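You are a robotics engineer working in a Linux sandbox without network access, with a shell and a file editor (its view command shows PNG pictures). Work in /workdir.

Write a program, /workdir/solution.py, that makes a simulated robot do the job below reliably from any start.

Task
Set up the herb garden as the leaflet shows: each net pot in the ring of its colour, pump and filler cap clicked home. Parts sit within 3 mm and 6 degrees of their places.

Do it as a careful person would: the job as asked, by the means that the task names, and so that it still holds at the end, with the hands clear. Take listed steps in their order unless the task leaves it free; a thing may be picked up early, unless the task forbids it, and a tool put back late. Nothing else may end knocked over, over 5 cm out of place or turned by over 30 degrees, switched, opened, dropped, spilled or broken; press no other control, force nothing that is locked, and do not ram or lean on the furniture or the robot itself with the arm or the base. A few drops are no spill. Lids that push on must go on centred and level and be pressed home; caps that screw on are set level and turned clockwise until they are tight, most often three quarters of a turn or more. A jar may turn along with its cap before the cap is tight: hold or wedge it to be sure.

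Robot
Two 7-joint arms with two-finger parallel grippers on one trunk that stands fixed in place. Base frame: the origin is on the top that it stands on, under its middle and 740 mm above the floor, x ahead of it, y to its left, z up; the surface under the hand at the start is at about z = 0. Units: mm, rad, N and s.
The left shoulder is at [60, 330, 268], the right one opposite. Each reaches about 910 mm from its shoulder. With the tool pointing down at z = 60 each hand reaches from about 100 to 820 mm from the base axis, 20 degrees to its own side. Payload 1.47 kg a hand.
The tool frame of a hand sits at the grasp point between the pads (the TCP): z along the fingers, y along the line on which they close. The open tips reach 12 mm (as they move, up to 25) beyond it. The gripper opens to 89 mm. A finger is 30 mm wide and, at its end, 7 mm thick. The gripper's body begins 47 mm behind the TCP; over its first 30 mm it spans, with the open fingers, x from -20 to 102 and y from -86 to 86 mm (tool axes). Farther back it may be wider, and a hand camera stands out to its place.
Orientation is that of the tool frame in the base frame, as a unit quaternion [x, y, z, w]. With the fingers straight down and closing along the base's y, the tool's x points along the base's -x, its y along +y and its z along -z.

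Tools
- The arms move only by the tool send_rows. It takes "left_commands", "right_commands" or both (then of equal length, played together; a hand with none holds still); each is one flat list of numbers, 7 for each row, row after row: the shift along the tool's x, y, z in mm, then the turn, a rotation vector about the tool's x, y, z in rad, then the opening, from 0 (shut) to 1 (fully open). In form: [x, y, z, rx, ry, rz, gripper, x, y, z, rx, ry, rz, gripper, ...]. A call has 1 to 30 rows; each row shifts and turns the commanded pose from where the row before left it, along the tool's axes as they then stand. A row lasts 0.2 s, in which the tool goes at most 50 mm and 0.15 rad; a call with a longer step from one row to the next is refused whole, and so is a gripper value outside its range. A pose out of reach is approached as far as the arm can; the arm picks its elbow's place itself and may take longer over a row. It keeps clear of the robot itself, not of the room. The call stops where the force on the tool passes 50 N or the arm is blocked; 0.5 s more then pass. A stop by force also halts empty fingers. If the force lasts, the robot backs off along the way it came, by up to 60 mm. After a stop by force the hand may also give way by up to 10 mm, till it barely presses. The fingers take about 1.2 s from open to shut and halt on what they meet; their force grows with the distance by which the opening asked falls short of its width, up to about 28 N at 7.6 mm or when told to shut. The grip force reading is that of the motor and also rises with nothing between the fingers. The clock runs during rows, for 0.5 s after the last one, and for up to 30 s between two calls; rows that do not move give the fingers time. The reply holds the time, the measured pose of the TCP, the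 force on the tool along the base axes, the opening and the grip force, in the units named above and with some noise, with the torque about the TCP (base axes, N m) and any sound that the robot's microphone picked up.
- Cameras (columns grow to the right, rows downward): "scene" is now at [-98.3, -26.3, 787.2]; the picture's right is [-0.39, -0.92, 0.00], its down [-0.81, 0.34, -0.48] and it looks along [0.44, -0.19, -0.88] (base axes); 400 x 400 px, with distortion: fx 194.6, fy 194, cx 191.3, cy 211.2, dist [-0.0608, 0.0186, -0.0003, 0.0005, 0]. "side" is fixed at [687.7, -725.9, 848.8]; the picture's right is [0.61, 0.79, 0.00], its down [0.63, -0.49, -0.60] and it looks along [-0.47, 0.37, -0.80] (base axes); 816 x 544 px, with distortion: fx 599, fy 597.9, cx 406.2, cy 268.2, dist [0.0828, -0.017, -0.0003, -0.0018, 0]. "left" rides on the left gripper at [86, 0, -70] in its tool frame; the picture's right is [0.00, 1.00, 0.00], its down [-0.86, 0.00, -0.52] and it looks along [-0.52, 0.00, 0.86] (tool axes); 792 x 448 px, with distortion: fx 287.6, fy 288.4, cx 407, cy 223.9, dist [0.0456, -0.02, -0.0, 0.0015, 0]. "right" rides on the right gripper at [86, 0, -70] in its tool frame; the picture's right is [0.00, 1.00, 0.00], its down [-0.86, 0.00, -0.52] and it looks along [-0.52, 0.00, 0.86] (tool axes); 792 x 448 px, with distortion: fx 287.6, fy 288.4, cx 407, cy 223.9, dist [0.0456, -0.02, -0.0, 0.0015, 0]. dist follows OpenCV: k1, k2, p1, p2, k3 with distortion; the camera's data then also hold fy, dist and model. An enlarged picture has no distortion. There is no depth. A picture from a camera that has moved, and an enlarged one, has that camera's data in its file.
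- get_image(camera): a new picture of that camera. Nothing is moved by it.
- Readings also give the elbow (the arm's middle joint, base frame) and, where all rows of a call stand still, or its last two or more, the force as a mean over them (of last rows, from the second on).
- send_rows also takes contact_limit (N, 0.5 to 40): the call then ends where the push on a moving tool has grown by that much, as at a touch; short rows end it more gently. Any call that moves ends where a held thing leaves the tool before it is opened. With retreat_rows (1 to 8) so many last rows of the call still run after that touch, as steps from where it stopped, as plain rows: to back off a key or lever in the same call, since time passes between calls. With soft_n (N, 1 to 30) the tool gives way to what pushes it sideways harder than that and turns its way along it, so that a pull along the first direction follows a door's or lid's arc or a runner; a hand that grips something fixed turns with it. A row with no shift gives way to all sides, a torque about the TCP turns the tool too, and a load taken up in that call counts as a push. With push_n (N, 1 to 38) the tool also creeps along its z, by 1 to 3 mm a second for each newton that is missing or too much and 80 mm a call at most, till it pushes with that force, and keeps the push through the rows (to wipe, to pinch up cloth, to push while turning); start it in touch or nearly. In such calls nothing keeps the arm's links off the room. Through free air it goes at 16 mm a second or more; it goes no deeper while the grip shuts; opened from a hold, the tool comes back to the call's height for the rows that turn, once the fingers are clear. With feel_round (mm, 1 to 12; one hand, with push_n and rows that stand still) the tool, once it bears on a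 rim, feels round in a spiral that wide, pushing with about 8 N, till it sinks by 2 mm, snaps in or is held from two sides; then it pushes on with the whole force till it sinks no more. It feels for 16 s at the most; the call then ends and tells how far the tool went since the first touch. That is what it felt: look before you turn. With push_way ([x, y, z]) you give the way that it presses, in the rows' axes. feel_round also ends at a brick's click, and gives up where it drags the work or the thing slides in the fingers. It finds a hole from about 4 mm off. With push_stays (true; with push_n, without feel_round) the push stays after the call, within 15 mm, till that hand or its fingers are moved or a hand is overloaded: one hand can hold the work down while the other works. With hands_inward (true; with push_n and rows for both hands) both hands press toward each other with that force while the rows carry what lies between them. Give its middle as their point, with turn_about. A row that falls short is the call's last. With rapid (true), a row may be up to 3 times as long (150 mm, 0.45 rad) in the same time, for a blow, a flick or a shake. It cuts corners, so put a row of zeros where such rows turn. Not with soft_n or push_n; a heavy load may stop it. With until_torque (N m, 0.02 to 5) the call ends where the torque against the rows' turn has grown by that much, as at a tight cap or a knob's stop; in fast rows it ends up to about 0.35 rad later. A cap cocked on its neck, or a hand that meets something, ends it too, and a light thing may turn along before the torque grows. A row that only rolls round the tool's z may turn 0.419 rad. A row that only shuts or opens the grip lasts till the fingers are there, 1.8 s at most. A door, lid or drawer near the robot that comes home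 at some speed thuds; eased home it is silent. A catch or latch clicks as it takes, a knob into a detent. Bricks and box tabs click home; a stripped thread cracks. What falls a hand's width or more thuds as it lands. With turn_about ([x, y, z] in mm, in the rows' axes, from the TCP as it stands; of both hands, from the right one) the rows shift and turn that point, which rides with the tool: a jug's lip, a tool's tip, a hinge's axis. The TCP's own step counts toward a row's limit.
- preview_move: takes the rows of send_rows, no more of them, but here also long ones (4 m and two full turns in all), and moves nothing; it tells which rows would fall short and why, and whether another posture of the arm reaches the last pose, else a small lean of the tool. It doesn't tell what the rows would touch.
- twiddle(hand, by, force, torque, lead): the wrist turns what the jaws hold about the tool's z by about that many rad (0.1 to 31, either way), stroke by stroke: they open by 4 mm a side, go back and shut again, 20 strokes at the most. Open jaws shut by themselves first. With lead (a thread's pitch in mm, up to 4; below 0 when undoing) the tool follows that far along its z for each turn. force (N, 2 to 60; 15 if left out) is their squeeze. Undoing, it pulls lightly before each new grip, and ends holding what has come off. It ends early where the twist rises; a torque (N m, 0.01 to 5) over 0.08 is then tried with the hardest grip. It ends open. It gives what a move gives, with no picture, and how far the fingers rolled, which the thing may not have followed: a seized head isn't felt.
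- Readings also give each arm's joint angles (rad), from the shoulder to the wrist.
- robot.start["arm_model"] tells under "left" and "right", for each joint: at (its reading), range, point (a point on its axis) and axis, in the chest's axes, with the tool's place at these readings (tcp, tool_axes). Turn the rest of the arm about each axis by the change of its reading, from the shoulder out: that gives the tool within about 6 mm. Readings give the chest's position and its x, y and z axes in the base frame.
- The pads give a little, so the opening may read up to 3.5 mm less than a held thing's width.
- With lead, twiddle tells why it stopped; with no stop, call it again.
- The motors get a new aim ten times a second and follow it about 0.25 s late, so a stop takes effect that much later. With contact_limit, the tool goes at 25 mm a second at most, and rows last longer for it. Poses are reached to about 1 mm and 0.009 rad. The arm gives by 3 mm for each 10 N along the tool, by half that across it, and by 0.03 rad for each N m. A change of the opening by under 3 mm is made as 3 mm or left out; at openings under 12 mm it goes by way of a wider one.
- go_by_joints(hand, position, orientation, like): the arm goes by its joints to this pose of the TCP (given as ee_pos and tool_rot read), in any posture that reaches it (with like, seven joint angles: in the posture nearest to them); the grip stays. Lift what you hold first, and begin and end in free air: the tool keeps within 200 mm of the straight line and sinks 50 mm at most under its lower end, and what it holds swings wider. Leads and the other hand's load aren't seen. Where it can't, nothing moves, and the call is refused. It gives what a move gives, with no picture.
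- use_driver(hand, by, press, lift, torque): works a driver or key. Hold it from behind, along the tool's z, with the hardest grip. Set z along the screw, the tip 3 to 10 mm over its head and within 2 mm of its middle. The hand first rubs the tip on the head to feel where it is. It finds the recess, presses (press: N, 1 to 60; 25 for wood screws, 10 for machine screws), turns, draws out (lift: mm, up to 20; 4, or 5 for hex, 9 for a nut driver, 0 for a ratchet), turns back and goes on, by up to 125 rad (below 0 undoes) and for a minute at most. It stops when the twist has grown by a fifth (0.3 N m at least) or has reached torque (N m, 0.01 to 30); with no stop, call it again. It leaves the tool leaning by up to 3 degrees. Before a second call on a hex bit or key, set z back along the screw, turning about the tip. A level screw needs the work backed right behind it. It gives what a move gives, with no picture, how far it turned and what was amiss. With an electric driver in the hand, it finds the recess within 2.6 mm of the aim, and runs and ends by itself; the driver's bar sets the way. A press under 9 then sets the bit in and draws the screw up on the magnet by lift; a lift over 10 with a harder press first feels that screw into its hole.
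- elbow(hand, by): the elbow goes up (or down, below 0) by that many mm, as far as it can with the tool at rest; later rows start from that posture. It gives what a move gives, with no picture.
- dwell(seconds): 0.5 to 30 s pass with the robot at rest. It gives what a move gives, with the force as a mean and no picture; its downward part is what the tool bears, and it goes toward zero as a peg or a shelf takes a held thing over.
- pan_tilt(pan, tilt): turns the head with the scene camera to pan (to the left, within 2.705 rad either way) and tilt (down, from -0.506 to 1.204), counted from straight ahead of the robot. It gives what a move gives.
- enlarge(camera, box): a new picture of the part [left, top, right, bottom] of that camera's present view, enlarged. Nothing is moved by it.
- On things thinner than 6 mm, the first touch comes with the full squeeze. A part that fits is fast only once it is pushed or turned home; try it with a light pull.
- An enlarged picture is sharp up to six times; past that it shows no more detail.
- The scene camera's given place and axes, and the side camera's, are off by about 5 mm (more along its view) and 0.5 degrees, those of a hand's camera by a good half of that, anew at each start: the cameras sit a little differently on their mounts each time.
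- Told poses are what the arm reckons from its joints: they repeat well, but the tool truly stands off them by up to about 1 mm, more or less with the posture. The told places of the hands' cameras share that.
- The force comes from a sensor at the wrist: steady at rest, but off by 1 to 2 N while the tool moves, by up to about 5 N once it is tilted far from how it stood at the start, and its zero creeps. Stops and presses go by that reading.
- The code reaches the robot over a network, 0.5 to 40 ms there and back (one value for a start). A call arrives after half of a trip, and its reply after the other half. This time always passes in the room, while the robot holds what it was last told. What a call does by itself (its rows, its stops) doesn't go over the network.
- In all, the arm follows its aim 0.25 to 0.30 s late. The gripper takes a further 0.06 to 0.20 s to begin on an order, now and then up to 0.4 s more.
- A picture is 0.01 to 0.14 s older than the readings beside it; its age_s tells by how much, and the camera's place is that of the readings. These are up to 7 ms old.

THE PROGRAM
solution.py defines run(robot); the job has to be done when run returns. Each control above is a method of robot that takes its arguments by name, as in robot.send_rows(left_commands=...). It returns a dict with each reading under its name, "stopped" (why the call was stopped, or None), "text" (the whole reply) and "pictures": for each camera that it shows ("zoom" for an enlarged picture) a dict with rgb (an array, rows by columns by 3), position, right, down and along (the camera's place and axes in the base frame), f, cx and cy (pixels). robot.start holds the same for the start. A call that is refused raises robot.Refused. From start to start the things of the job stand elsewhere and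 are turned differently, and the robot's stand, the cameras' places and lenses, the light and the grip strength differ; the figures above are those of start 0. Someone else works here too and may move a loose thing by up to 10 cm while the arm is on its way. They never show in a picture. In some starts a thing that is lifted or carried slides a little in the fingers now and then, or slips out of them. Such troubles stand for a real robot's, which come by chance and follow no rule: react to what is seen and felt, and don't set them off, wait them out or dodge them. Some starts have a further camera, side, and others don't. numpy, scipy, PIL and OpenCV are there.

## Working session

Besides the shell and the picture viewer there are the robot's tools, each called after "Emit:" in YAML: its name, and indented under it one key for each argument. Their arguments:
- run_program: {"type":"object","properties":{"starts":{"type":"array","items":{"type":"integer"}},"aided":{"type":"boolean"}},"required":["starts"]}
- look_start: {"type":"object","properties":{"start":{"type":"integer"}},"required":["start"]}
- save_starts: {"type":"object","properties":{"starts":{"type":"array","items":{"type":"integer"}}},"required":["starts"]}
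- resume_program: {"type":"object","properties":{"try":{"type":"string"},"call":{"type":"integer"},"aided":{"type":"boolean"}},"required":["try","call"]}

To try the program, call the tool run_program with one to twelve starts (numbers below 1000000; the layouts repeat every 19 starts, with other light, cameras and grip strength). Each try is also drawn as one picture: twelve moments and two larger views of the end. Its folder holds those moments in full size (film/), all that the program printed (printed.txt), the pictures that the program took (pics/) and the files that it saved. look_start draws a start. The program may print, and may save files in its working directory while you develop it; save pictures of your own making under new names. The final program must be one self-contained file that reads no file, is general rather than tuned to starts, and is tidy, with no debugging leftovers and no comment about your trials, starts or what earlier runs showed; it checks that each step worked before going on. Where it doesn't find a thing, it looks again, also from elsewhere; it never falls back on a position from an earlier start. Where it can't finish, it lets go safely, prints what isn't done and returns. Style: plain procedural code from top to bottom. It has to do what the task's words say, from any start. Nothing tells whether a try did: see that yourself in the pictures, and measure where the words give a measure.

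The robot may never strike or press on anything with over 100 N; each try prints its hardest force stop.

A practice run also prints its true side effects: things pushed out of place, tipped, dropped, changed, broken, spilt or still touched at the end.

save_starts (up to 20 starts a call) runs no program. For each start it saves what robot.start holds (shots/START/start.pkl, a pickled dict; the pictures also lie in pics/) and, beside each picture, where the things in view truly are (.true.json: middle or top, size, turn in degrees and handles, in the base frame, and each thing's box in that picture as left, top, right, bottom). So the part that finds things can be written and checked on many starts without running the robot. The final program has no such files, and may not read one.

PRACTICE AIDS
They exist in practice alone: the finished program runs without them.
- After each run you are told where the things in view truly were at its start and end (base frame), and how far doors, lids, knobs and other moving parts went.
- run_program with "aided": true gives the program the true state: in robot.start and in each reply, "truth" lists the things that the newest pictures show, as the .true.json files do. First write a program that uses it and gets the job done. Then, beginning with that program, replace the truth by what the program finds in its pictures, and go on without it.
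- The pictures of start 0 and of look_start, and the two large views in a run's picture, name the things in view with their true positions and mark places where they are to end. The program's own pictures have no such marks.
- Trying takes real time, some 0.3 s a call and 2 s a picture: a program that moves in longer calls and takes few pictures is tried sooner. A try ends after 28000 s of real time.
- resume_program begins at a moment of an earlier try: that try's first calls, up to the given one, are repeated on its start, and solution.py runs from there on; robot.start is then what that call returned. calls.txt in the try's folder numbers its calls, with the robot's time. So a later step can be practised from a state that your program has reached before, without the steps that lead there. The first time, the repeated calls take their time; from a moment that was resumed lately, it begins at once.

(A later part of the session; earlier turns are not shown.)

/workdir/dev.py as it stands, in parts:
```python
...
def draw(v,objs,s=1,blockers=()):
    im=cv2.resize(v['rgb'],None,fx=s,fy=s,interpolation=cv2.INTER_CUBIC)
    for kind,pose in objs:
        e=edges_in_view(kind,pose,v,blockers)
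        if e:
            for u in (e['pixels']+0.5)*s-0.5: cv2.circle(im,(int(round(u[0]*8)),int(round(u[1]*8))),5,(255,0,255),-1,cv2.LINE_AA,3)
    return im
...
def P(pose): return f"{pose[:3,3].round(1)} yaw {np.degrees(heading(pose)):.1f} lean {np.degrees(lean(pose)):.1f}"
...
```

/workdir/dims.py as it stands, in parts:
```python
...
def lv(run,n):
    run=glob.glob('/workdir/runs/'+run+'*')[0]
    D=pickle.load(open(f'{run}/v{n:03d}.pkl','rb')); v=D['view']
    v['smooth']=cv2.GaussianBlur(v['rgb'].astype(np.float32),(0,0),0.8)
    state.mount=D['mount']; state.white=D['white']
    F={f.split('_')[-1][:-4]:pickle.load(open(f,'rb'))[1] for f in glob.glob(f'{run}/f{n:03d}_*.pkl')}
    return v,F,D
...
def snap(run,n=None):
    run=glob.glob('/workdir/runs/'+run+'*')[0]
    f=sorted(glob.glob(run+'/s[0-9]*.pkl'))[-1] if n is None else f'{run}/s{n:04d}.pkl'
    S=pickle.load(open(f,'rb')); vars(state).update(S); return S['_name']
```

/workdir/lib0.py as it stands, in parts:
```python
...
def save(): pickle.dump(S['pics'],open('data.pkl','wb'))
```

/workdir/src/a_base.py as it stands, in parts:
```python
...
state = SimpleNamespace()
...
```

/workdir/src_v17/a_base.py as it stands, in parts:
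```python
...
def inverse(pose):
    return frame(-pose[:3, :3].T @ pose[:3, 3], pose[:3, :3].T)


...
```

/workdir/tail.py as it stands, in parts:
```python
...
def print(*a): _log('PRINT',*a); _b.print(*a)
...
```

```bash
cd /workdir && cat src/g_hand.py; cat dims.py t18.py sm.py lg.sh sm2.sh ov.py
```

```text
# ---------------------------------------------------------------- handling the parts

# For each kind of part: how far above its seat it is free of everything, how near to its seat it is surely past the
# rim, and the push (N) that takes it home.
ENTRY = {"float": (14, 10, 5), "pump": (10, 7, 36), "deck": (22, 6, 8), "pot": (34, 24, 5), "plug": (42, 29, 5),
         "dome": (22, 7, 5), "cap": (5.3, 3.7, 36), "post": (44.5, 31, 15), "lamp": (24, 17, 12)}
# Parts that fit so closely that they are lined up once more, at this height above their seats.
SNUG = {"deck": 14, "post": 47.5}
# The offsets from the measured seat at which a part is tried, one after the other.
AIMS = ((0, 0), (0, 0), (0.8, 0), (-0.8, 0), (0, 0.8), (0, -0.8), (0, 0), (0, 0))
CLICKING = ("pump", "cap")
DELICATE = ("pot", "plug", "dome")
# A squeezed plug looks narrower to the hand's camera, and a squeezed dome bulges.
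SIZE_IN_GRIP = {"plug": 0.967, "dome": 1.01}


def corners_of(part, pose):
    return apply(pose, SHAPES[part.kind]["corners"])


def round_about(spot, radius):
    return spot + block(-radius, radius, -radius, radius, 0, 0)


def holding(hand):
    return jaw_width(hand) > FULL_WIDTH * state.opening[hand] + 1.2


def check_closely(hand, part):
    """Measures a part from where the hand is now; tells whether it is about where it was."""
    view = take_view(hand, corners_of(part, part.pose))
    turn = {"deck": (0.005, 0.005, 0.015), "post": (0.01, 0.01, 0.04), "lamp": 0.03}.get(part.kind, (0.07, 0.03, 0))
    score, pose = measure(part, part.pose, [view], (2.5, 2.5, 1), turn, rough=2)
    if score:
        part.pose = pose
    return score > 0


def take(hand, part, grip, pick):
    """Takes a close look at a part, grips it and lifts it."""
    make_room(hand)
    state.failed[hand].append(pick)
    points, part.pose = obstacles(scenery(part)), pick @ inverse(grip.pose)
    opened = grip.width + 2 * jaw_gap(pick, grip.width, points)[0]
    state.opening[hand] = opened / FULL_WIDTH
    travel(hand, backed_off(pick))
    if not check_closely(hand, part):
        lose(part)
        raise Trouble(f"the {part.name} is not where it was")
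    pick = part.pose @ grip.pose
    if not jaw_gap(pick, grip.width, points)[1]:
        raise Trouble(f"there is no room to grip the {part.name} so")
    follow(hand, line(state.aim[hand], backed_off(pick, 40)))
    play(hand, line(state.aim[hand], pick), contact_limit=5)
    if np.linalg.norm(tool_pose(hand)[:3, 3] - pick[:3, 3]) > 3.5:
        follow(hand, line(state.aim[hand], backed_off(pick)))
        raise Trouble(f"the fingers met something on the way to the {part.name}")
    set_jaws(hand, grip.width - (4 if part.kind in DELICATE else 10))
    if not holding(hand) or not grip.width - 4.5 < jaw_width(hand) < grip.width + 2:
        set_jaws(hand, max(opened, jaw_width(hand) + 6))
        follow(hand, line(state.aim[hand], backed_off(pick)))
        raise Trouble(f"the fingers did not close on the {part.name}")
    state.failed[hand].pop()
    in_hand = inverse(tool_pose(hand)) @ part.pose
    state.held = SimpleNamespace(hand=hand, part=part, pose=in_hand, width=grip.width, origin=part.pose)
    follow(hand, line(state.aim[hand], shifted(state.aim[hand], 50 * UP), 15))


def measure_held(view):
    """Measures how the held part sits between the fingers, in which it may have slid."""
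    held, tool, kind, eye = state.held, view["tool"], state.held.part.kind, camera(view)[:3, 3]

    def nearer(pose, ratio):
        return shifted(pose, (middle(kind, pose) - eye) * (ratio - 1))

    ratio, found = SIZE_IN_GRIP.get(kind, 1), []
    for scale in (0.5, 1, 3, 6):
        spread = doubt((2 * scale, 0.7, 2 * scale), (0.02, 0.03 * scale, 0.01), tool, tool)
        pose = fit(kind, nearer(tool @ held.pose, 1 / ratio), [view], spread, rough=2)
        found.append((edge_support(kind, pose, [view]) - 0.01 * scale, nearer(pose, ratio)))
    support, pose = max(found, key=lambda each: each[0])
    if support < 0.42 or not holding(held.hand):
        raise Trouble(f"the {held.part.name} is not to be seen between the fingers")
    held.part.pose, held.pose = pose, inverse(tool) @ pose


def lower(hand, pose, force=4, step=40.0):
    """Lowers the tool until it bears on something with a force; gives how far above the pose that is."""
    play(hand, line(state.aim[hand], shifted(pose, -(0.4 * force + 3) * UP), step), contact_limit=force)
    return tool_pose(hand)[2, 3] - pose[2, 3]


def push_down(hand, pose, force):
    """Pushes straight down with a force for a while; gives how far above the pose that leaves the tool."""
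    play(hand, [state.aim[hand]] * 5, push_n=force, push_way=list(-state.aim[hand][2, :3]))
    state.aim[hand] = tool_pose(hand)
    return tool_pose(hand)[2, 3] - pose[2, 3]


def work_in(hand, part, pose):
    """Lowers the held part and, unless it stays on the rim of its seat, presses it home; tells whether it is in."""
    _, rim, force = ENTRY[part.kind]
    state.snapped = False
    short = lower(hand, pose)
    if short > rim and not state.snapped:
        short = push_down(hand, pose, 5)
    if short > rim and not state.snapped:
        return False
    if part.kind in CLICKING or short > 2:
        lower(hand, pose, 12 if state.snapped else force, max(1.5, short / 15))
    part.clicked = state.snapped
    return True


def let_go(hand):
    """Opens the jaws and backs off along the fingers."""
    held, pose = state.held, tool_pose(hand)
    held.part.pose, state.held = pose @ held.pose, None
    set_jaws(hand, held.width + 2 * jaw_gap(pose, held.width, obstacles(scenery(held.part)))[0])
    follow(hand, line(state.aim[hand], backed_off(state.aim[hand]), 20))


def set_down(hand, part, rest):
    """Puts the held part down on the table."""
    state.failed[hand].append(rest @ inverse(state.held.pose))
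    travel(hand, shifted(state.failed[hand][-1], 30 * UP))
    state.failed[hand].pop()
    measure_held(take_view(hand, corners_of(part, tool_pose(hand) @ state.held.pose)))
    pose = rest @ inverse(state.held.pose)
    follow(hand, line(state.aim[hand], shifted(pose, 8 * UP)))
    if lower(hand, pose) > 2:
        lower(hand, pose)
    let_go(hand)
    part.pose = settled(part, part.pose)


def measure_base(part, view):
    """Measures afresh the tank and, where this part is fitted to another one, that too."""
    tank, base = state.parts["tank"], state.parts[part.base]
    level = frame(tank.pose[:3, 3], about_z(heading(tank.pose)))
    for scale in (1, 4):
        score, pose = measure(tank, level, [view], (1.5 * scale, 1.5 * scale, 1), (0.001, 0.001, 0.008 * scale), 2)
        if score:
            move_assembly(pose)
            break
    else:
        lose(tank)
        raise Trouble("the tank is not where it was")
    if base is not tank:
        turn = (0.01, 0.01, 0.02) if base.kind == "post" else (0.0005, 0.0005, 0.004)
        score, pose = measure(base, goal_of(base), [view], (0.8, 0.8, 0.2), turn, rough=2)
        if not score:
            base.done = False
            raise Trouble(f"the {base.name} is not where it was")
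        base.pose = pose


def line_up(hand, part):
    """Measures the held part and the tank's socket once more just above the rim, where their errors are alike."""
    held, tank, tool = state.held, state.parts["tank"], tool_pose(hand)
    points = round_about(apply(tank.pose, (SOCKET_X, 0, RIM_Z)), 20)
    view = take_view(hand, points if part.kind == "post" else np.vstack([points, corners_of(part, tool @ held.pose)]))
    pose = fit(part.kind, tool @ held.pose, [view], doubt((1, 0.7, 0.3), (0.005, 0.01, 0.01), tool, tool), rough=2)
    below = fit("tank", tank.pose, [view], doubt((1.5, 1.5, 0.3), (0.001, 0.001, 0.004)), [(part.kind, pose)], rough=2)
    if min(edge_support(part.kind, pose, [view]), edge_support("tank", below, [view], [(part.kind, pose)])) > 0.42:
        held.pose = inverse(tool) @ pose
        move_assembly(below)


def insert(hand, part):
    """Carries the held part over its seat, measures both, and puts it in."""
    held, free = state.held, ENTRY[part.kind][0]
    pose = best_pose(hand, [each @ inverse(held.pose) for each in spun(part.kind, goal_of(part))], held.width,
                     obstacles(scenery(part)))
    if pose is None:
        raise Trouble(f"the {part.name} cannot be put in from this grip")
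    seat = inverse(goal_of(part)) @ pose @ held.pose
    aside = {"deck": 70 * goal_of(part)[:3, 0] + 25 * UP, "lamp": -75 * pose[:3, 0]}.get(part.kind, 0)
    travel(hand, shifted(pose, (free + 22) * UP + aside))
    for offset in AIMS:
        view = take_view(hand, np.vstack([corners_of(part, tool_pose(hand) @ held.pose),
                                          round_about(goal_of(part)[:3, 3] + free * UP, 60)]))
        measure_held(view)
        measure_base(part, view)
        pose = goal_of(part) @ seat @ inverse(held.pose)
        follow(hand, line(state.aim[hand], shifted(pose, (free + 22) * UP)))
        follow(hand, line(state.aim[hand], shifted(pose, (free + 5) * UP)))
        if part.kind in SNUG:
            play(hand, line(state.aim[hand], shifted(pose, SNUG[part.kind] * UP)), contact_limit=4)
            line_up(hand, part)
        pose = shifted(goal_of(part) @ seat @ inverse(held.pose), (*offset, 0))
        follow(hand, [at_height(pose, state.aim[hand][2, 3])])
        if work_in(hand, part, pose):
            return let_go(hand)
        follow(hand, line(state.aim[hand], shifted(pose, (free + 22) * UP), 10))
        follow(hand, line(state.aim[hand], shifted(pose, (free + 22) * UP + aside)))
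    raise Trouble(f"the {part.name} does not go in")


def press_home(hand, part):
    """Presses on the top of a part with the shut fingers."""
    top = SHAPES[part.kind]["corners"][:, 2].max() + tip_reach(0)
    poses = [each @ pointing_down(top * UP, 0) for each in spun(part.kind, part.pose)]
    pose = best_pose(hand, poses, 0, obstacles(scenery(part)))
    if pose is None:
        raise Trouble(f"the {hand} hand cannot press on the {part.name}")
    travel(hand, backed_off(pose, 50))
    set_jaws(hand, 0)
    follow(hand, line(state.aim[hand], backed_off(pose, 8)))
    lower(hand, pose)
    lower(hand, pose, 40, 1.5)
    follow(hand, line(state.aim[hand], backed_off(pose)))


def in_its_seat(part, slack=0):
    goal = goal_of(part)
    off = middle(part.kind, part.pose) - middle(part.kind, goal)
    turn = min(angle_between(pose, goal) for pose in spun(part.kind, part.pose))
    askew = lean(inverse(goal) @ part.pose) if part.kind in ROUND else turn
    return np.linalg.norm(off[:2]) < (2.3 if part.kind == "dome" else 3.6) and abs(off[2]) < 3 + slack and askew < 0.1


def seated(hand, part):
    """Looks whether a part is in its seat; one that clicks and has not yet done so is pressed home."""
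    view = take_view(hand, np.vstack([corners_of(part, part.pose), round_about(goal_of(part)[:3, 3], 80)]))
    measure_base(part, view)
    home = measure(part, goal_of(part), [view], (1.5, 1.5, 0.4), 0.02, rough=2)
    astray = measure(part, part.pose, [view], 3, 0.06, rough=2)
    score, part.pose = astray if astray[0] > home[0] + 0.06 else home
    if not score:
        lose(part)
        raise Trouble(f"the {part.name} is not in its seat")
    part.pose = min(spun(part.kind, part.pose), key=lambda pose: angle_between(pose, goal_of(part)))
    if part.kind in CLICKING and not part.clicked and in_its_seat(part, slack=2):
        press_home(hand, part)
        part.clicked = True
        return seated(hand, part)
    return in_its_seat(part)


def free_the_hand():
    """After a trouble: puts the held part down again, or else notes where it has slipped out."""
    held, hand = state.held, state.held.hand
    try:
        if holding(hand):
            grip, rest = SimpleNamespace(pose=inverse(held.pose), width=held.width), None
            if held.part.kind == "post":
                rest = stopover(hand, held.part, grip, 0, obstacles(scenery(held.part)))
            return set_down(hand, held.part, held.origin if rest is None else rest)
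    except Trouble as trouble:
        print(trouble)
    if state.held:
        state.held = None
        if holding(hand):
            lower(hand, shifted(state.aim[hand], -300 * UP))
            set_jaws(hand, held.width + 12)
        held.part.pose = tool_pose(hand) @ held.pose
        play(hand, line(state.aim[hand], backed_off(state.aim[hand]), 20))
    lose(held.part)


def install(part):
    """Brings a part to its seat, by way of stopovers if it cannot be gripped as it lies, and checks it there."""
    tank, base = state.parts["tank"], state.parts[part.base]
    for _ in range(12):
        try:
            if state.held:
                free_the_hand()
            if tank.pose is None:
                find_again(tank)
            if base is not tank and not base.done:
                install(base)
            if part.pose is None:
                find_again(part)
            if in_its_seat(part, slack=2 * (part.kind in CLICKING)):
                hand = look_at(part)
            else:
                part.done, plan = False, plan_for(part)
                hand = plan.hand
                take(hand, plan.part, plan.grip, plan.pick)
                if plan.rest is not None:
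                    set_down(hand, plan.part, plan.rest)
                    continue
                insert(hand, part)
            part.done = seated(hand, part)
            if part.done:
                return
        except Trouble as trouble:
            print(trouble)
    raise Hopeless(f"the {part.name} could not be fitted")


# ---------------------------------------------------------------- the job

def list_parts():
    """The parts, in the order in which they are looked for."""
    names = [("tank", "tank", None), ("deck", "deck", None), ("post", "post", None)]
    names += [(f"{colour} pot", "pot", colour) for colour in POT_COLOURS] + [("float", "float", "red")]
    names += [(f"plug {k}", "plug", "brown") for k in range(1, 5)]
    names += [("cap", "cap", "blue"), ("pump", "pump", "black and blue"), ("lamp", "lamp", "white and green")]
    names += [(f"dome {k}", "dome", None) for k in range(1, 5)]
    return {name: SimpleNamespace(name=name, kind=kind, colour=colour, pose=None, last_pose=None, base=None,
                                  done=False, clicked=False) for name, kind, colour in names}


def list_steps():
    """The parts in the order of the leaflet, each with its seat on the part that takes it.

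    Those that are easily knocked come up again, for a second look, before they are covered.
    """
    pots = [(f"{colour} pot", "deck", (RING_X, y, -29)) for colour, y in zip(state.rings, RING_Y)]
    plugs = [(f"plug {k}", "deck", (RING_X, y, -27)) for k, y in enumerate(RING_Y, 1)]
    domes = [(f"dome {k}", "deck", (RING_X, y, 5)) for k, y in enumerate(RING_Y, 1)]
    steps = [("float", "tank", CUP_AT), ("pump", "tank", PEG_AT), ("float", "tank", CUP_AT),
             ("deck", "tank", (0, 0, LEDGE_Z)), *pots, *plugs, *domes,
             ("cap", "deck", np.subtract(FILLER_AT, 5.3 * UP)), ("post", "tank", (SOCKET_X, 0, SOCKET_Z)), *domes,
             ("lamp", "post", (0, 0, 184))]
    for name, base, position in steps:
        state.parts[name].base, state.parts[name].seat = base, frame(position)
    return [state.parts[name] for name, _, _ in steps]


def begin(robot):
    state.robot, state.reading, state.held, state.snapped = robot, robot.start, None, False
    state.aim = {hand: tool_pose(hand) for hand in HANDS}
    state.opening = {hand: 1.0 for hand in HANDS}
    state.failed = {hand: [] for hand in HANDS}
    state.mount = {hand: np.eye(4) for hand in HANDS}
    state.camera_on_tool = {hand: inverse(tool_pose(hand)) @ camera_pose(robot.start["pictures"][hand])
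                            for hand in HANDS}
    state.parts = list_parts()
    state.fixtures = [("pole", frame())] + [("column", frame((*SHOULDER[hand], 0))) for hand in HANDS]
    state.table = np.ones((len(PLAN_X), len(PLAN_Y)), np.uint8)
    state.boards = 0 * state.table
    for hand in HANDS:
        unwind = about_z(-0.3 * SIDE[hand] * state.reading[hand + "_joint angles"][-1])
        x, y, _ = state.aim[hand][:3, 3]
        follow(hand, line(state.aim[hand], frame((x, y, 380), unwind @ state.aim[hand][:3, :3])))


def run(robot):
    begin(robot)
    try:
        get_bearings()
        for part in list_steps():
            install(part)
    except (Trouble, Hopeless) as trouble:
        print(trouble)
    for hand in HANDS:
        try:
            if state.held:
                free_the_hand()
            park(hand)
        except Trouble as trouble:
            print(trouble)
    undone = [part.name for part in state.parts.values() if not part.done and part.kind != "tank"]
    print("Not done: " + ", ".join(undone) if undone else "The herb garden is set up.")
exec(open('/workdir/dev.py').read())
def lv(run,n):
    run=glob.glob('/workdir/runs/'+run+'*')[0]
    D=pickle.load(open(f'{run}/v{n:03d}.pkl','rb')); v=D['view']
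    v['smooth']=cv2.GaussianBlur(v['rgb'].astype(np.float32),(0,0),0.8)
    state.mount=D['mount']; state.white=D['white']
    F={f.split('_')[-1][:-4]:pickle.load(open(f,'rb'))[1] for f in glob.glob(f'{run}/f{n:03d}_*.pkl')}
    return v,F,D
def strength(kind,pose,v,blockers=()):
    e=edges_in_view(kind,pose,v,blockers)
    if not e: return 0,0
    s=edge_strengths(v,e,0)[:,0]
    return (s/(s+4)).sum(),len(s)
def crop(v,objs,centre,size=120,s=4,blockers=()):
    u=project(v,np.array([centre],float))[0]; im=draw(v,objs,s,blockers)
    x0=int(np.clip(u[0]-size,0,792-2*size))*s; y0=int(np.clip(u[1]-size*.75,0,447-1.5*size))*s
    return im[y0:y0+int(1.5*size*s),x0:x0+2*size*s]
def snap(run,n=None):
    run=glob.glob('/workdir/runs/'+run+'*')[0]
    f=sorted(glob.glob(run+'/s[0-9]*.pkl'))[-1] if n is None else f'{run}/s{n:04d}.pkl'
    S=pickle.load(open(f,'rb')); vars(state).update(S); return S['_name']
exec(open('dims.py').read())
def in_reach(*a,**k): return True
def make_room(h): pass
def chain(part):
  for k in range(4):
    t=time.time()
    try: p=plan_for(part)
    except Hopeless as e: print(e); break
    print('  ',p.part.name,p.hand,polar(p.hand,p.pick).round(2),'pitch',np.arctan2(p.grip.pose[2,0],-p.grip.pose[2,2]).round(2),p.grip.width,p.rest is not None and P(p.rest),round(time.time()-t,1))
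    if p.rest is None: break
    p.part.pose=p.rest
import sys
for r in ('018_start0','018_start7','018_start1','018_start3','018_start4'):
    n=[int(f[-8:-4]) for f in sorted(glob.glob(f'runs/{r}/s[0-9]*.pkl'))][1]
    name=snap(r,n); print(r,name); chain(state.parts[name])
snap('018_start1',113); part=state.parts['pump']
exec(open('t19.py').read().split('import sys')[1].replace('sys.argv[1],int(sys.argv[2]),sys.argv[3]','"018_start1",113,"pump"').replace('sys.argv[4:]','(33,34,35)').split('for e,s,p,g')[0])
part.pose=R[0][2]; chain(part)
tank=state.parts['tank'].pose
for sp,l,a in (((39.5,0,8),1.57,1.57),((39.5,0,8),0,0),((0,30,8),1.57,0.3),((30,-100,8),1.57,0),((-32,-22,8),1.57,0)):
    part.pose=tank@resting('pump',np.array(sp),l,a); print(sp,l,a); chain(part)
import sys,glob,re
for run in sorted(sum((glob.glob('/workdir/runs/'+a+'*') for a in sys.argv[1:]),[])):
    L=open(run+'/log.txt').read().split('\n'); out=[]; cur=None
    for l in L:
        m=re.match(r'\[(\d+) (\d+)s\] +(.*)',l)
        if not m:
            if l.strip(): out.append('\n   '+l[:150])
            continue
        n,t,x=m.groups()
        if x.startswith('== install'): out.append(' '+x[11:].replace(' pot','').replace(' ',''))
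        elif x.startswith('plan') and 'rest None' not in x: out.append('+s')
        elif 'feel_round' in x: out.append('+f')
        elif x.startswith('PRINT'): out.append(f'<{n}:{x[6:90]}>')
        elif x.startswith('seated'):
            v=[float(z) for z in re.search(r'\[(.*?)\]',x).group(1).split()]
            if 'False' in x or max(map(abs,v))>1.6: out.append(('!' if 'False' in x else '~')+str(v).replace(' ',''))
        if 'heard' in x and 'snap' not in x: out.append('('+re.search(r'heard: (\w+)',x).group(1)+')')
        elif 'heard' in x: out.append('*')
    print(run.split('/')[-1],f'{t}s:',''.join(out))
#!/bin/bash
# lg.sh run [from-pattern] [width]
f=$(ls -d runs/$1* | head -1)/log.txt
sed -n "/${2:-== install}/,\$p" $f | sed -E 's/(left|right) joints allow[^]]*\]//; s/stopped in row ([0-9]+) \((left|right) hand\): the force on the tool changed by as much as was asked.*/TOUCH r\1/; s/ true z / z/; s/^\[([0-9]+) [0-9]+s\] +/\1 /; s/the (left|right) tool went since the first touch/went/; s/; the commanded pose is now the measured one//' | cut -c1-${3:-200}
#!/bin/bash
python sm.py "$@" | sed -E 's/(<[0-9]+:no hand can get at the [a-z 0-9]+>)(\+s|<[0-9]+:no hand can get at the [a-z 0-9]+>)+/\1.../g; s/stopped in row[^>]*//' | cut -c1-700
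import sys,glob
from PIL import Image
run=glob.glob('/workdir/runs/'+sys.argv[1]+'*')[0]
import os,pickle
def get(n):
    f=f'{run}/o{int(n):03d}.jpg'
    return Image.open(f) if os.path.exists(f) else Image.fromarray(pickle.load(open(f'{run}/v{int(n):03d}.pkl','rb'))['view']['rgb'])
ims=[get(n) for n in sys.argv[2:]]
cols=1 if len(ims)<3 else 2
w,h=(792,448) if len(ims)<5 else (594,336)
W=Image.new('RGB',(w*cols,h*((len(ims)+cols-1)//cols)))
for k,i in enumerate(ims): W.paste(i.resize((w,h),Image.LANCZOS),(k%cols*w,k//cols*h))
W.save('/workdir/pics/a.png')
```

```bash
cd /workdir && ./sm2.sh 022 && ./lg.sh 022_start1 'install post' 220 | head -70
```

```text
022_start0 714s:  float pump+s+s* float? deck green<210:the green pot cannot be put in from this grip> purple yellow orange+s plug1 plug2 plug3 plug4 dome1 dome2 dome3 dome4 cap* post dome1? dome2?~[2.0,0.3,-0.1] dome3? dome4?~[1.8,0.8,0.0] lamp<567:The herb garden is set up.>
022_start1 941s:  float pump+s* float? deck green purple yellow orange plug1+s~[-1.8,-1.0,0.4] plug2 plug3 plug4~[-2.2,-1.5,0.3] dome1 dome2 dome3 dome4 cap* post dome1? dome2? dome3?![-1.0,2.1,-0.1]+s<516:the left hand did not arrive (>~[0.7,1.8,-0.2] dome4? lamp+s+s<529:no hand can get at the lamp>...<727:the lamp could not be fitted><729:Not done: lamp>
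022_start2 724s:  float pump* float? deck green+s purple yellow<245:the fingers met something on the way to the yellow pot><253:the fingers met something on the way to the yellow pot><261:the fingers met something on the way to the yellow pot> orange plug1<311:the fingers did not close on the plug 1><316:the plug 1 is not where it was>+s~[-0.4,-2.4,0.5] plug2~[0.7,-2.5,0.4] plug3~[-1.3,-2.6,0.4] plug4~[-0.3,-2.5,0.3] dome1 dome2 dome3 dome4 cap* post dome1? dome2? dome3? dome4? lamp<615:The herb garden is set up.>
022_start3 987s:  float pump+s* float? deck<179:the left hand did not arrive (out of reach)> green<218:the fingers did not close on the green pot><223:the green pot is not where it was>+s purple yellow+s orange plug1~[-2.2,-0.9,0.5] plug2~[-2.1,0.2,0.3] plug3~[-2.2,1.2,0.3] plug4 dome1 dome2 dome3~[-0.2,-1.8,0.1] dome4 cap* post dome1? dome2?+s+s+s+s+s+s+s+s+s+s+s+s<806:the dome 2 could not be fitted><809:Not done: lamp, dome 2>
022_start4 753s:  float pump+s* float? deck green purple yellow<239:the yellow pot cannot be put in from this grip> orange plug1+s~[-1.5,-1.7,0.5] plug2~[-0.0,-2.3,0.4] plug3~[0.2,-2.0,0.3] plug4<384:the plug 4 has slipped out>~[0.2,-2.3,0.3] dome1 dome2 dome3 dome4~[2.0,0.0,0.0] cap* post dome1? dome2? dome3? dome4?~[2.2,-0.2,-0.1] lamp<592:The herb garden is set up.>
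022_start7 617s:  float pump+s* float? deck green purple+s+s<239:the purple pot has slipped out>+s+s<260:no hand can get at the purple pot>...<440:the purple pot could not be fitted><442:Not done: post, yellow pot, orange pot, purple pot, plug 1, plug 2, plug 3, plug 4, >
472 == install post
476 plan post [412.0, 337.6, 8.2] yaw -9.9 lean 0.0 -> left w 16 pitch 0.00 polar [352.11, 0.02, 174.54, -0.2, -0.0, -0.0] rest None 2.8s
479 v83 post e0.93 m1.93 [413.0, 336.6, 8.8] yaw 171.5 lean 0.1 | err [0.1, -0.3, 0.8] z[8.0, 178.0] tilt 0
482 jaws 6.0 -> 16.0 24.8
487 v84 in hand e0.85 d [ 1.   1.2 -0.3] [4. 2. 0.] | err [-0.2, 0.3, 1.3] z[85.0, 255.0] tilt 0
487 v84 tank e0.86 m1.86 [306.0, 119.8, 0.5] yaw 0.1 lean 0.0 
491 v85 line_up [-1.82  0.53 -0.33]
493 lower off [0.44 0.35 1.4 ] F [0.5, -0.3, 0.8] 
496 v86 tank e0.80 m1.80 [305.9, 119.8, 0.6] yaw 0.1 lean 0.1 
496 v86 post e0.87 m1.87 [379.8, 120.2, 20.7] yaw 0.1 lean 0.5 | err [0.1, 0.3, 0.7] z[20.0, 190.0] tilt 0
496 v86 post e0.89 m1.89 [379.8, 120.2, 21.2] yaw -179.9 lean 0.4 | err [0.2, 0.3, 1.2] z[20.0, 190.0] tilt 0
496 seated post True [0.6 0.4 0.2] lean 0.5
496 == install dome 1?
499 v87 tank e0.88 m1.88 [306.3, 119.8, 0.5] yaw 0.1 lean 0.0 
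499 v87 deck e0.65 m1.65 [305.2, 120.5, 56.6] yaw 0.1 lean 0.0 | err [-0.8, -0.5, -0.1] z[56.0, 79.0] tilt 0
499 v87 dome 1 e0.74 m1.74 [322.6, 205.4, 61.3] yaw 0.1 lean 0.9 | err [-1.1, 0.3, 0.3] z[61.0, 97.0] tilt 0
499 v87 dome 1 e0.73 m1.73 [322.2, 205.6, 60.8] yaw -1.9 lean 1.4 | err [-1.3, 0.4, -0.3] z[61.0, 97.0] tilt 0
499 seated dome 1 True [-0.2  0.8 -0.3] lean 0.9
499 == install dome 2?
502 v88 tank e0.96 m1.96 [306.2, 119.6, 0.7] yaw 0.1 lean 0.0 
502 v88 deck e0.73 m1.73 [305.1, 120.6, 56.8] yaw 0.1 lean 0.0 | err [-0.9, -0.4, 0.1] z[56.0, 79.0] tilt 0
502 v88 dome 2 e0.67 m1.67 [322.3, 149.6, 61.6] yaw 0.1 lean 0.4 | err [-0.7, 0.5, 0.6] z[61.0, 97.0] tilt 0
502 v88 dome 2 e0.65 m1.65 [321.8, 149.9, 60.9] yaw -3.4 lean 1.1 | err [-1.0, 0.7, -0.1] z[61.0, 97.0] tilt 0
502 seated dome 2 True [-0.8  0.9 -0.2] lean 0.4
502 == install dome 3?
505 v89 tank e0.87 m1.87 [306.3, 119.8, 0.4] yaw 0.0 lean 0.0 
505 v89 deck e0.75 m1.75 [305.2, 120.9, 56.4] yaw 0.1 lean 0.0 | err [-0.8, -0.1, -0.4] z[56.0, 79.0] tilt 0
505 v89 dome 3 e0.65 m1.65 [322.1, 95.3, 61.3] yaw 0.1 lean 1.3 | err [-0.7, 1.0, 0.3] z[61.0, 97.0] tilt 0
505 v89 dome 3 e0.46 m1.46 [324.5, 90.3, 64.6] yaw 7.5 lean 6.5 | err [1.0, -1.7, 3.5] z[61.0, 97.0] tilt 0
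505 seated dome 3 False [-1.   2.1 -0.1] lean 1.3
507 plan dome 3 [322.1, 95.3, 61.3] yaw -3.2 lean 1.3 -> left w 50 pitch -0.30 polar [356.64, -0.74, 96.24, -0.88, 0.23, 0.21] rest [480.0, 260.0, 0.0] yaw 180.0 lean 0.0 2.5s
510 v90 dome 3 e0.78 m1.78 [322.5, 95.7, 61.3] yaw 86.8 lean 0.9 | err [-0.5, 1.4, 0.3] z[61.0, 97.0] tilt 0
513 jaws 46.0 -> 48.8 17.9
516 rows {} pos [486.1, 261.7, 92.6] F [0.3, 0.2, -0.2] w 48.8 |  stops so far: 1, the hardest at 50 N stopped in row 26 (left hand): the force on the tool passed its limit at 50 N (the readings are from after the stop)
516 !! travel the left hand did not arrive (stopped in row 26 (left hand): the force on the tool passed its limit at 50 N (the readings are from after the stop))
516 PRINT the left hand did not arrive (stopped in row 26 (left hand): the force on the tool passed its limit at 50 N (the readings are from after the stop))
519 v91 in hand e0.58 d [ 1.2  0.8 -1.9] [  3. -46.  -1.] | err [-0.3, 1.2, 0.3] z[92.0, 131.0] tilt 3
521 lower off [ 0.28 -0.71 -0.51] F [-0.1, -0.2, 1.2] 
526 v92 tank e0.87 m1.87 [306.0, 119.6, 0.3] yaw 0.0 lean 0.0 
526 v92 deck e0.75 m1.75 [304.9, 120.7, 56.3] yaw 0.1 lean 0.0 | err [-1.1, -0.3, -0.4] z[56.0, 79.0] tilt 0
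526 v92 dome 3 e0.62 m1.62 [324.1, 94.6, 61.2] yaw 0.1 lean 1.7 | err [-0.4, 0.5, 0.2] z[61.0, 97.0] tilt 0
526 v92 dome 3 e0.64 m1.64 [324.4, 94.4, 61.2] yaw 86.8 lean 2.2 | err [-0.3, 0.4, 0.1] z[61.0, 97.0] tilt 0
526 seated dome 3 True [ 0.7  1.8 -0.2] lean 1.7
526 == install dome 4?
529 v93 tank e0.81 m1.81 [306.2, 120.0, 0.2] yaw 0.1 lean 0.0 
529 v93 deck e0.84 m1.84 [305.1, 121.3, 56.2] yaw 0.1 lean 0.0 | err [-0.9, 0.3, -0.5] z[56.0, 79.0] tilt 0
529 v93 dome 4 e0.58 m1.58 [323.0, 38.7, 61.1] yaw 0.1 lean 1.0 | err [-1.0, 0.4, 0.1] z[61.0, 97.0] tilt 0
529 v93 dome 4 e0.61 m1.61 [321.9, 39.6, 59.9] yaw -1.8 lean 2.5 | err [-1.7, 0.9, -1.2] z[61.0, 97.0] tilt 0
529 seated dome 4 True [-0.3  1.1 -0.2] lean 1.0
529 == install lamp
529 plan lamp [431.4, 506.9, 44.5] yaw 106.5 lean 17.6 -> NONE 0.0s
529 plan lamp [431.4, 506.9, 44.5] yaw 106.5 lean 17.6 -> NONE 0.0s
529 PRINT no hand can get at the lamp
538 search lamp [433.0, 505.8, 47.5] yaw 106.5 lean 20.0 4.9s
547 search lamp [433.3, 505.4, 48.0] yaw 106.5 lean 20.8 3.1s
547 plan lamp [433.3, 505.4, 48.0] yaw 106.5 lean 20.8 -> NONE 0.1s
547 plan lamp [433.3, 505.4, 48.0] yaw 106.5 lean 20.8 -> NONE 0.1s
547 PRINT no hand can get at the lamp
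556 search lamp [432.9, 505.8, 47.0] yaw 106.6 lean 20.0 6.0s
565 search lamp [433.1, 505.6, 47.8] yaw 106.5 lean 20.3 3.5s
565 plan lamp [433.1, 505.6, 47.8] yaw 106.5 lean 20.3 -> NONE 0.1s
565 plan lamp [433.1, 505.6, 47.8] yaw 106.5 lean 20.3 -> NONE 0.1s
565 PRINT no hand can get at the lamp
574 search lamp [432.9, 505.9, 46.8] yaw 106.5 lean 19.8 6.2s
583 search lamp [433.3, 505.3, 47.9] yaw 106.4 lean 20.7 3.5s
583 plan lamp [433.3, 505.3, 47.9] yaw 106.4 lean 20.7 -> NONE 0.1s
583 plan lamp [433.3, 505.3, 47.9] yaw 106.4 lean 20.7 -> NONE 0.1s
583 PRINT no hand can get at the lamp
592 search lamp [433.0, 505.8, 47.1] yaw 106.5 lean 20.1 5.8s
601 search lamp [433.2, 505.6, 47.5] yaw 106.5 lean 20.2 3.1s
```

```bash
cd /workdir && ls runs/022_start1 | grep -v '^[vofs][0-9]' ; ls runs/022_start1/film; sed -n 505,522p runs/022_start1/calls.txt | cut -c1-260
```

```text
calls.txt
film
film.png
log.txt
pics
printed.txt
solution.py
00_0s.png
01_44s.png
02_66s.png
03_120s.png
04_167s.png
05_210s.png
06_310s.png
07_387s.png
08_530s.png
09_734s.png
10_816s.png
11_941s.png
505 619.3 s enlarge
506 621.9 s preview_move
507 622.1 s preview_move
508 622.3 s preview_move
509 625.6 s send_rows
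510 625.6 s enlarge
511 626.7 s send_rows
512 628.8 s send_rows
513 630.8 s send_rows
514 632.4 s send_rows
515 632.7 s preview_move
516 638.3 s send_rows
517 638.7 s preview_move
518 644.5 s send_rows
519 644.5 s enlarge
520 645.5 s send_rows
521 646.8 s send_rows
522 648.2 s send_rows
```

```bash
cd /workdir && python - <<'E'
from PIL import Image
im=Image.open('runs/022_start1/film/11_941s.png'); print(im.size)
im.save('pics/a.png')
E
cat shots/1/pics/*side*.true.json 2>/dev/null | head -c 1500; ls shots/1 shots/1/pics
```

```text
(640, 400)
{"time_s": 0.0, "things": [{"name": "red level float", "centre": [442.0, -137.0, 43.0], "size": [24.0, 24.0, 70.0], "yaw": 35.0, "tilt": 0, "foot_top_z": [8.0, 78.0], "box": [432, 181, 441, 205]}, {"name": "planting deck", "centre": [236.0, 464.0, 32.0], "size": [250.0, 110.0, 23.0], "yaw": -99.0, "tilt": 0, "foot_top_z": [20.0, 43.0], "box": [348, 341, 476, 479]}, {"name": "green net pot", "centre": [258.0, -246.0, 30.0], "size": [42.0, 40.0, 44.0], "yaw": 89.0, "tilt": 0, "foot_top_z": [8.0, 52.0], "box": [506, 180, 521, 201]}, {"name": "seed plug", "centre": [395.0, -76.0, 35.0], "size": [28.0, 28.0, 54.0], "yaw": -90.0, "tilt": 0, "foot_top_z": [8.0, 62.0], "box": [439, 200, 450, 220]}, {"name": "clear dome", "centre": [320.0, -76.0, 26.0], "size": [50.0, 50.0, 36.0], "yaw": -90.0, "tilt": 0, "foot_top_z": [8.0, 44.0], "box": [461, 210, 481, 228]}, {"name": "purple net pot", "centre": [244.0, -94.0, 30.0], "size": [42.0, 40.0, 44.0], "yaw": 11.0, "tilt": 0, "foot_top_z": [8.0, 52.0], "box": [493, 211, 511, 233]}, {"name": "seed plug", "centre": [395.0, -152.0, 35.0], "size": [28.0, 28.0, 54.0], "yaw": -90.0, "tilt": 0, "foot_top_z": [8.0, 62.0], "box": [449, 184, 460, 204]}, {"name": "clear dome", "centre": [320.0, -152.0, 26.0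], "size": [50.0, 50.0, 36.0], "yaw": -90.0, "tilt": 0, "foot_top_z": [8.0, 44.0], "box": [470, 195, 489, 216]}, {"name": "yellow net pot", "centre": [240.0, -304.0, 30.0], "size": [42.0, 40.0, 44.0], "yaw": -90.0, "tilt": 0, "foot_top_z": [8.0, 52.shots/1:
pics
start.pkl

shots/1/pics:
000_left.json
000_left.png
000_left.true.json
000_right.json
000_right.png
000_right.true.json
000_scene.json
000_scene.png
000_scene.true.json
000_side.json
000_side.png
000_side.true.json
```

View /workdir/pics/a.png

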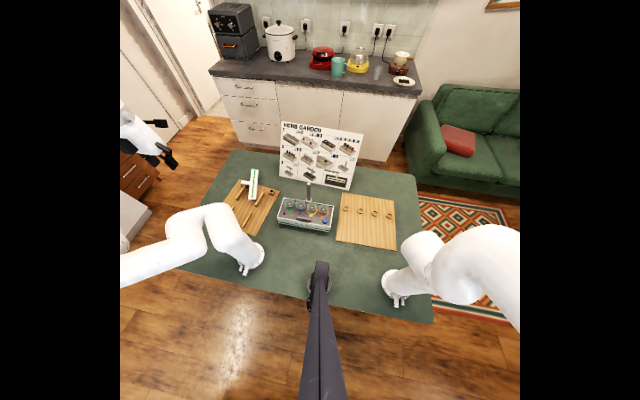

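```bash
cd /workdir && cat dev.py | head -60; cat > t21.py <<'E'
exec(open('dims.py').read())
import sys
for r in ('022_start0','022_start1','022_start2','022_start3','022_start4','022_start7'):
    snap(r)
    t=state.parts['tank'].pose
    for k,p in state.fixtures:
        if k=='leaflet': print(r,P(t),P(inverse(t)@p))
snap('022_start1')
L=[p for k,p in state.fixtures if k=='leaflet'][0]
ims=[]
for n in (4,5,10,11):
    v,F,D=lv('022_start1',n); print(n,v['hand'],v['tool'][:3,3].round())
    ims.append(cv2.resize(draw(v,[('leaflet',L)],1),(792,448)))
W=np.vstack([np.hstack(ims[:2]),np.hstack(ims[2:])])
cv2.imwrite('pics/a.png',W[...,::-1])
E
python t21.py
```

```text
import glob, pickle, time, json
for _f in sorted(glob.glob('/workdir/src/*.py')): exec(compile(open(_f).read(),_f,'exec'))
from PIL import Image
def reset():
    s=pickle.load(open('/workdir/shots/0/start.pkl','rb'))
    state.mount={h:np.eye(4) for h in HANDS}
    c=frame([86,0,-70],Rotation.from_matrix(np.array([[0,1,0],[-0.8571,0,-0.5151],[-0.5151,0,0.8571]]).T).as_matrix())
    state.camera_on_tool={h:c for h in HANDS}
def truth(i):
    T={}
    for f in glob.glob(f'/workdir/shots/{i%19}/pics/*.true.json'):
        for t in json.load(open(f))['things']: T[(t['name'],tuple(t['centre']))]=t
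    return list(T.values())
def draw(v,objs,s=1,blockers=()):
    im=cv2.resize(v['rgb'],None,fx=s,fy=s,interpolation=cv2.INTER_CUBIC)
    for kind,pose in objs:
        e=edges_in_view(kind,pose,v,blockers)
        if e:
            for u in (e['pixels']+0.5)*s-0.5: cv2.circle(im,(int(round(u[0]*8)),int(round(u[1]*8))),5,(255,0,255),-1,cv2.LINE_AA,3)
    return im
def show(ims,cols=2,out='/workdir/pics/a.png',scale=1):
    if scale!=1: ims=[cv2.resize(i,None,fx=scale,fy=scale,interpolation=cv2.INTER_AREA) for i in ims]
    h=max(i.shape[0] for i in ims); w=max(i.shape[1] for i in ims)
    W=np.zeros((h*((len(ims)+cols-1)//cols),w*cols,3),np.uint8)
    for k,i in enumerate(ims): W[k//cols*h:k//cols*h+i.shape[0],k%cols*w:k%cols*w+i.shape[1]]=i if i.ndim==3 else i[...,None]
    Image.fromarray(W).save(out)
def P(pose): return f"{pose[:3,3].round(1)} yaw {np.degrees(heading(pose)):.1f} lean {np.degrees(lean(pose)):.1f}"
np.set_printoptions(suppress=True,linewidth=160)
RUNS=sorted(glob.glob('/workdir/runs/00[78]_start*'),key=lambda r:int(r.split('start')[1]))
def load(run):
    reset()
    D=pickle.load(open(run+'/data.pkl','rb'))
    V=[dict(make_view(p['hand'],p,89),tag=p['tag']) for p in D]
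    S=[v for v in V if v['tag']=='survey']
    import os
    if os.path.exists(run+'/cal.pkl'): state.mount,tank=pickle.load(open(run+'/cal.pkl','rb'))
    else:
        tank=outline_guesses("tank",S,frame(),RIM_Z,np.radians(np.arange(-30,30,3)),1,1)[0]
        tank=fit("tank",tank,S,doubt((3,3,0.01),(0.0001,0.0001,0.03)))
        for h in HANDS: t=calibrate(h,tank,[v for v in V if v['tag']=='tank' and v['hand']==h])
        tank=t; pickle.dump((state.mount,tank),open(run+'/cal.pkl','wb'))
    return V,tank,truth(int(run.split('start')[1]))
022_start0 [ 307.6 -180.7   -0.6] yaw 0.1 lean 0.0 [207.6   0.3   0.7] yaw -0.7 lean 0.0
022_start1 [306.2 120.    0.2] yaw 0.1 lean 0.0 [208.4  -0.1  -0.2] yaw 0.1 lean 0.0
022_start2 [306.4 119.1  -0.5] yaw -0.1 lean 0.0 [207.8   3.5   0.4] yaw 0.3 lean 0.0
022_start3 [257.5 169.2  -0.3] yaw 0.3 lean 0.0 [209.   18.4   0.2] yaw 0.3 lean 0.0
022_start4 [306.9 -81.8  -0.6] yaw 0.2 lean 0.0 [207.6  -1.9   0.6] yaw -0.3 lean 0.0
022_start7 [ 306.8 -179.2   -0.3] yaw -0.1 lean 0.0 [209.   -0.5   0.3] yaw 0.1 lean 0.0
4 left [409.  61. 380.]
5 left [409. 331. 380.]
10 right [409. -60. 380.]
11 right [ 409. -329.  380.]
```

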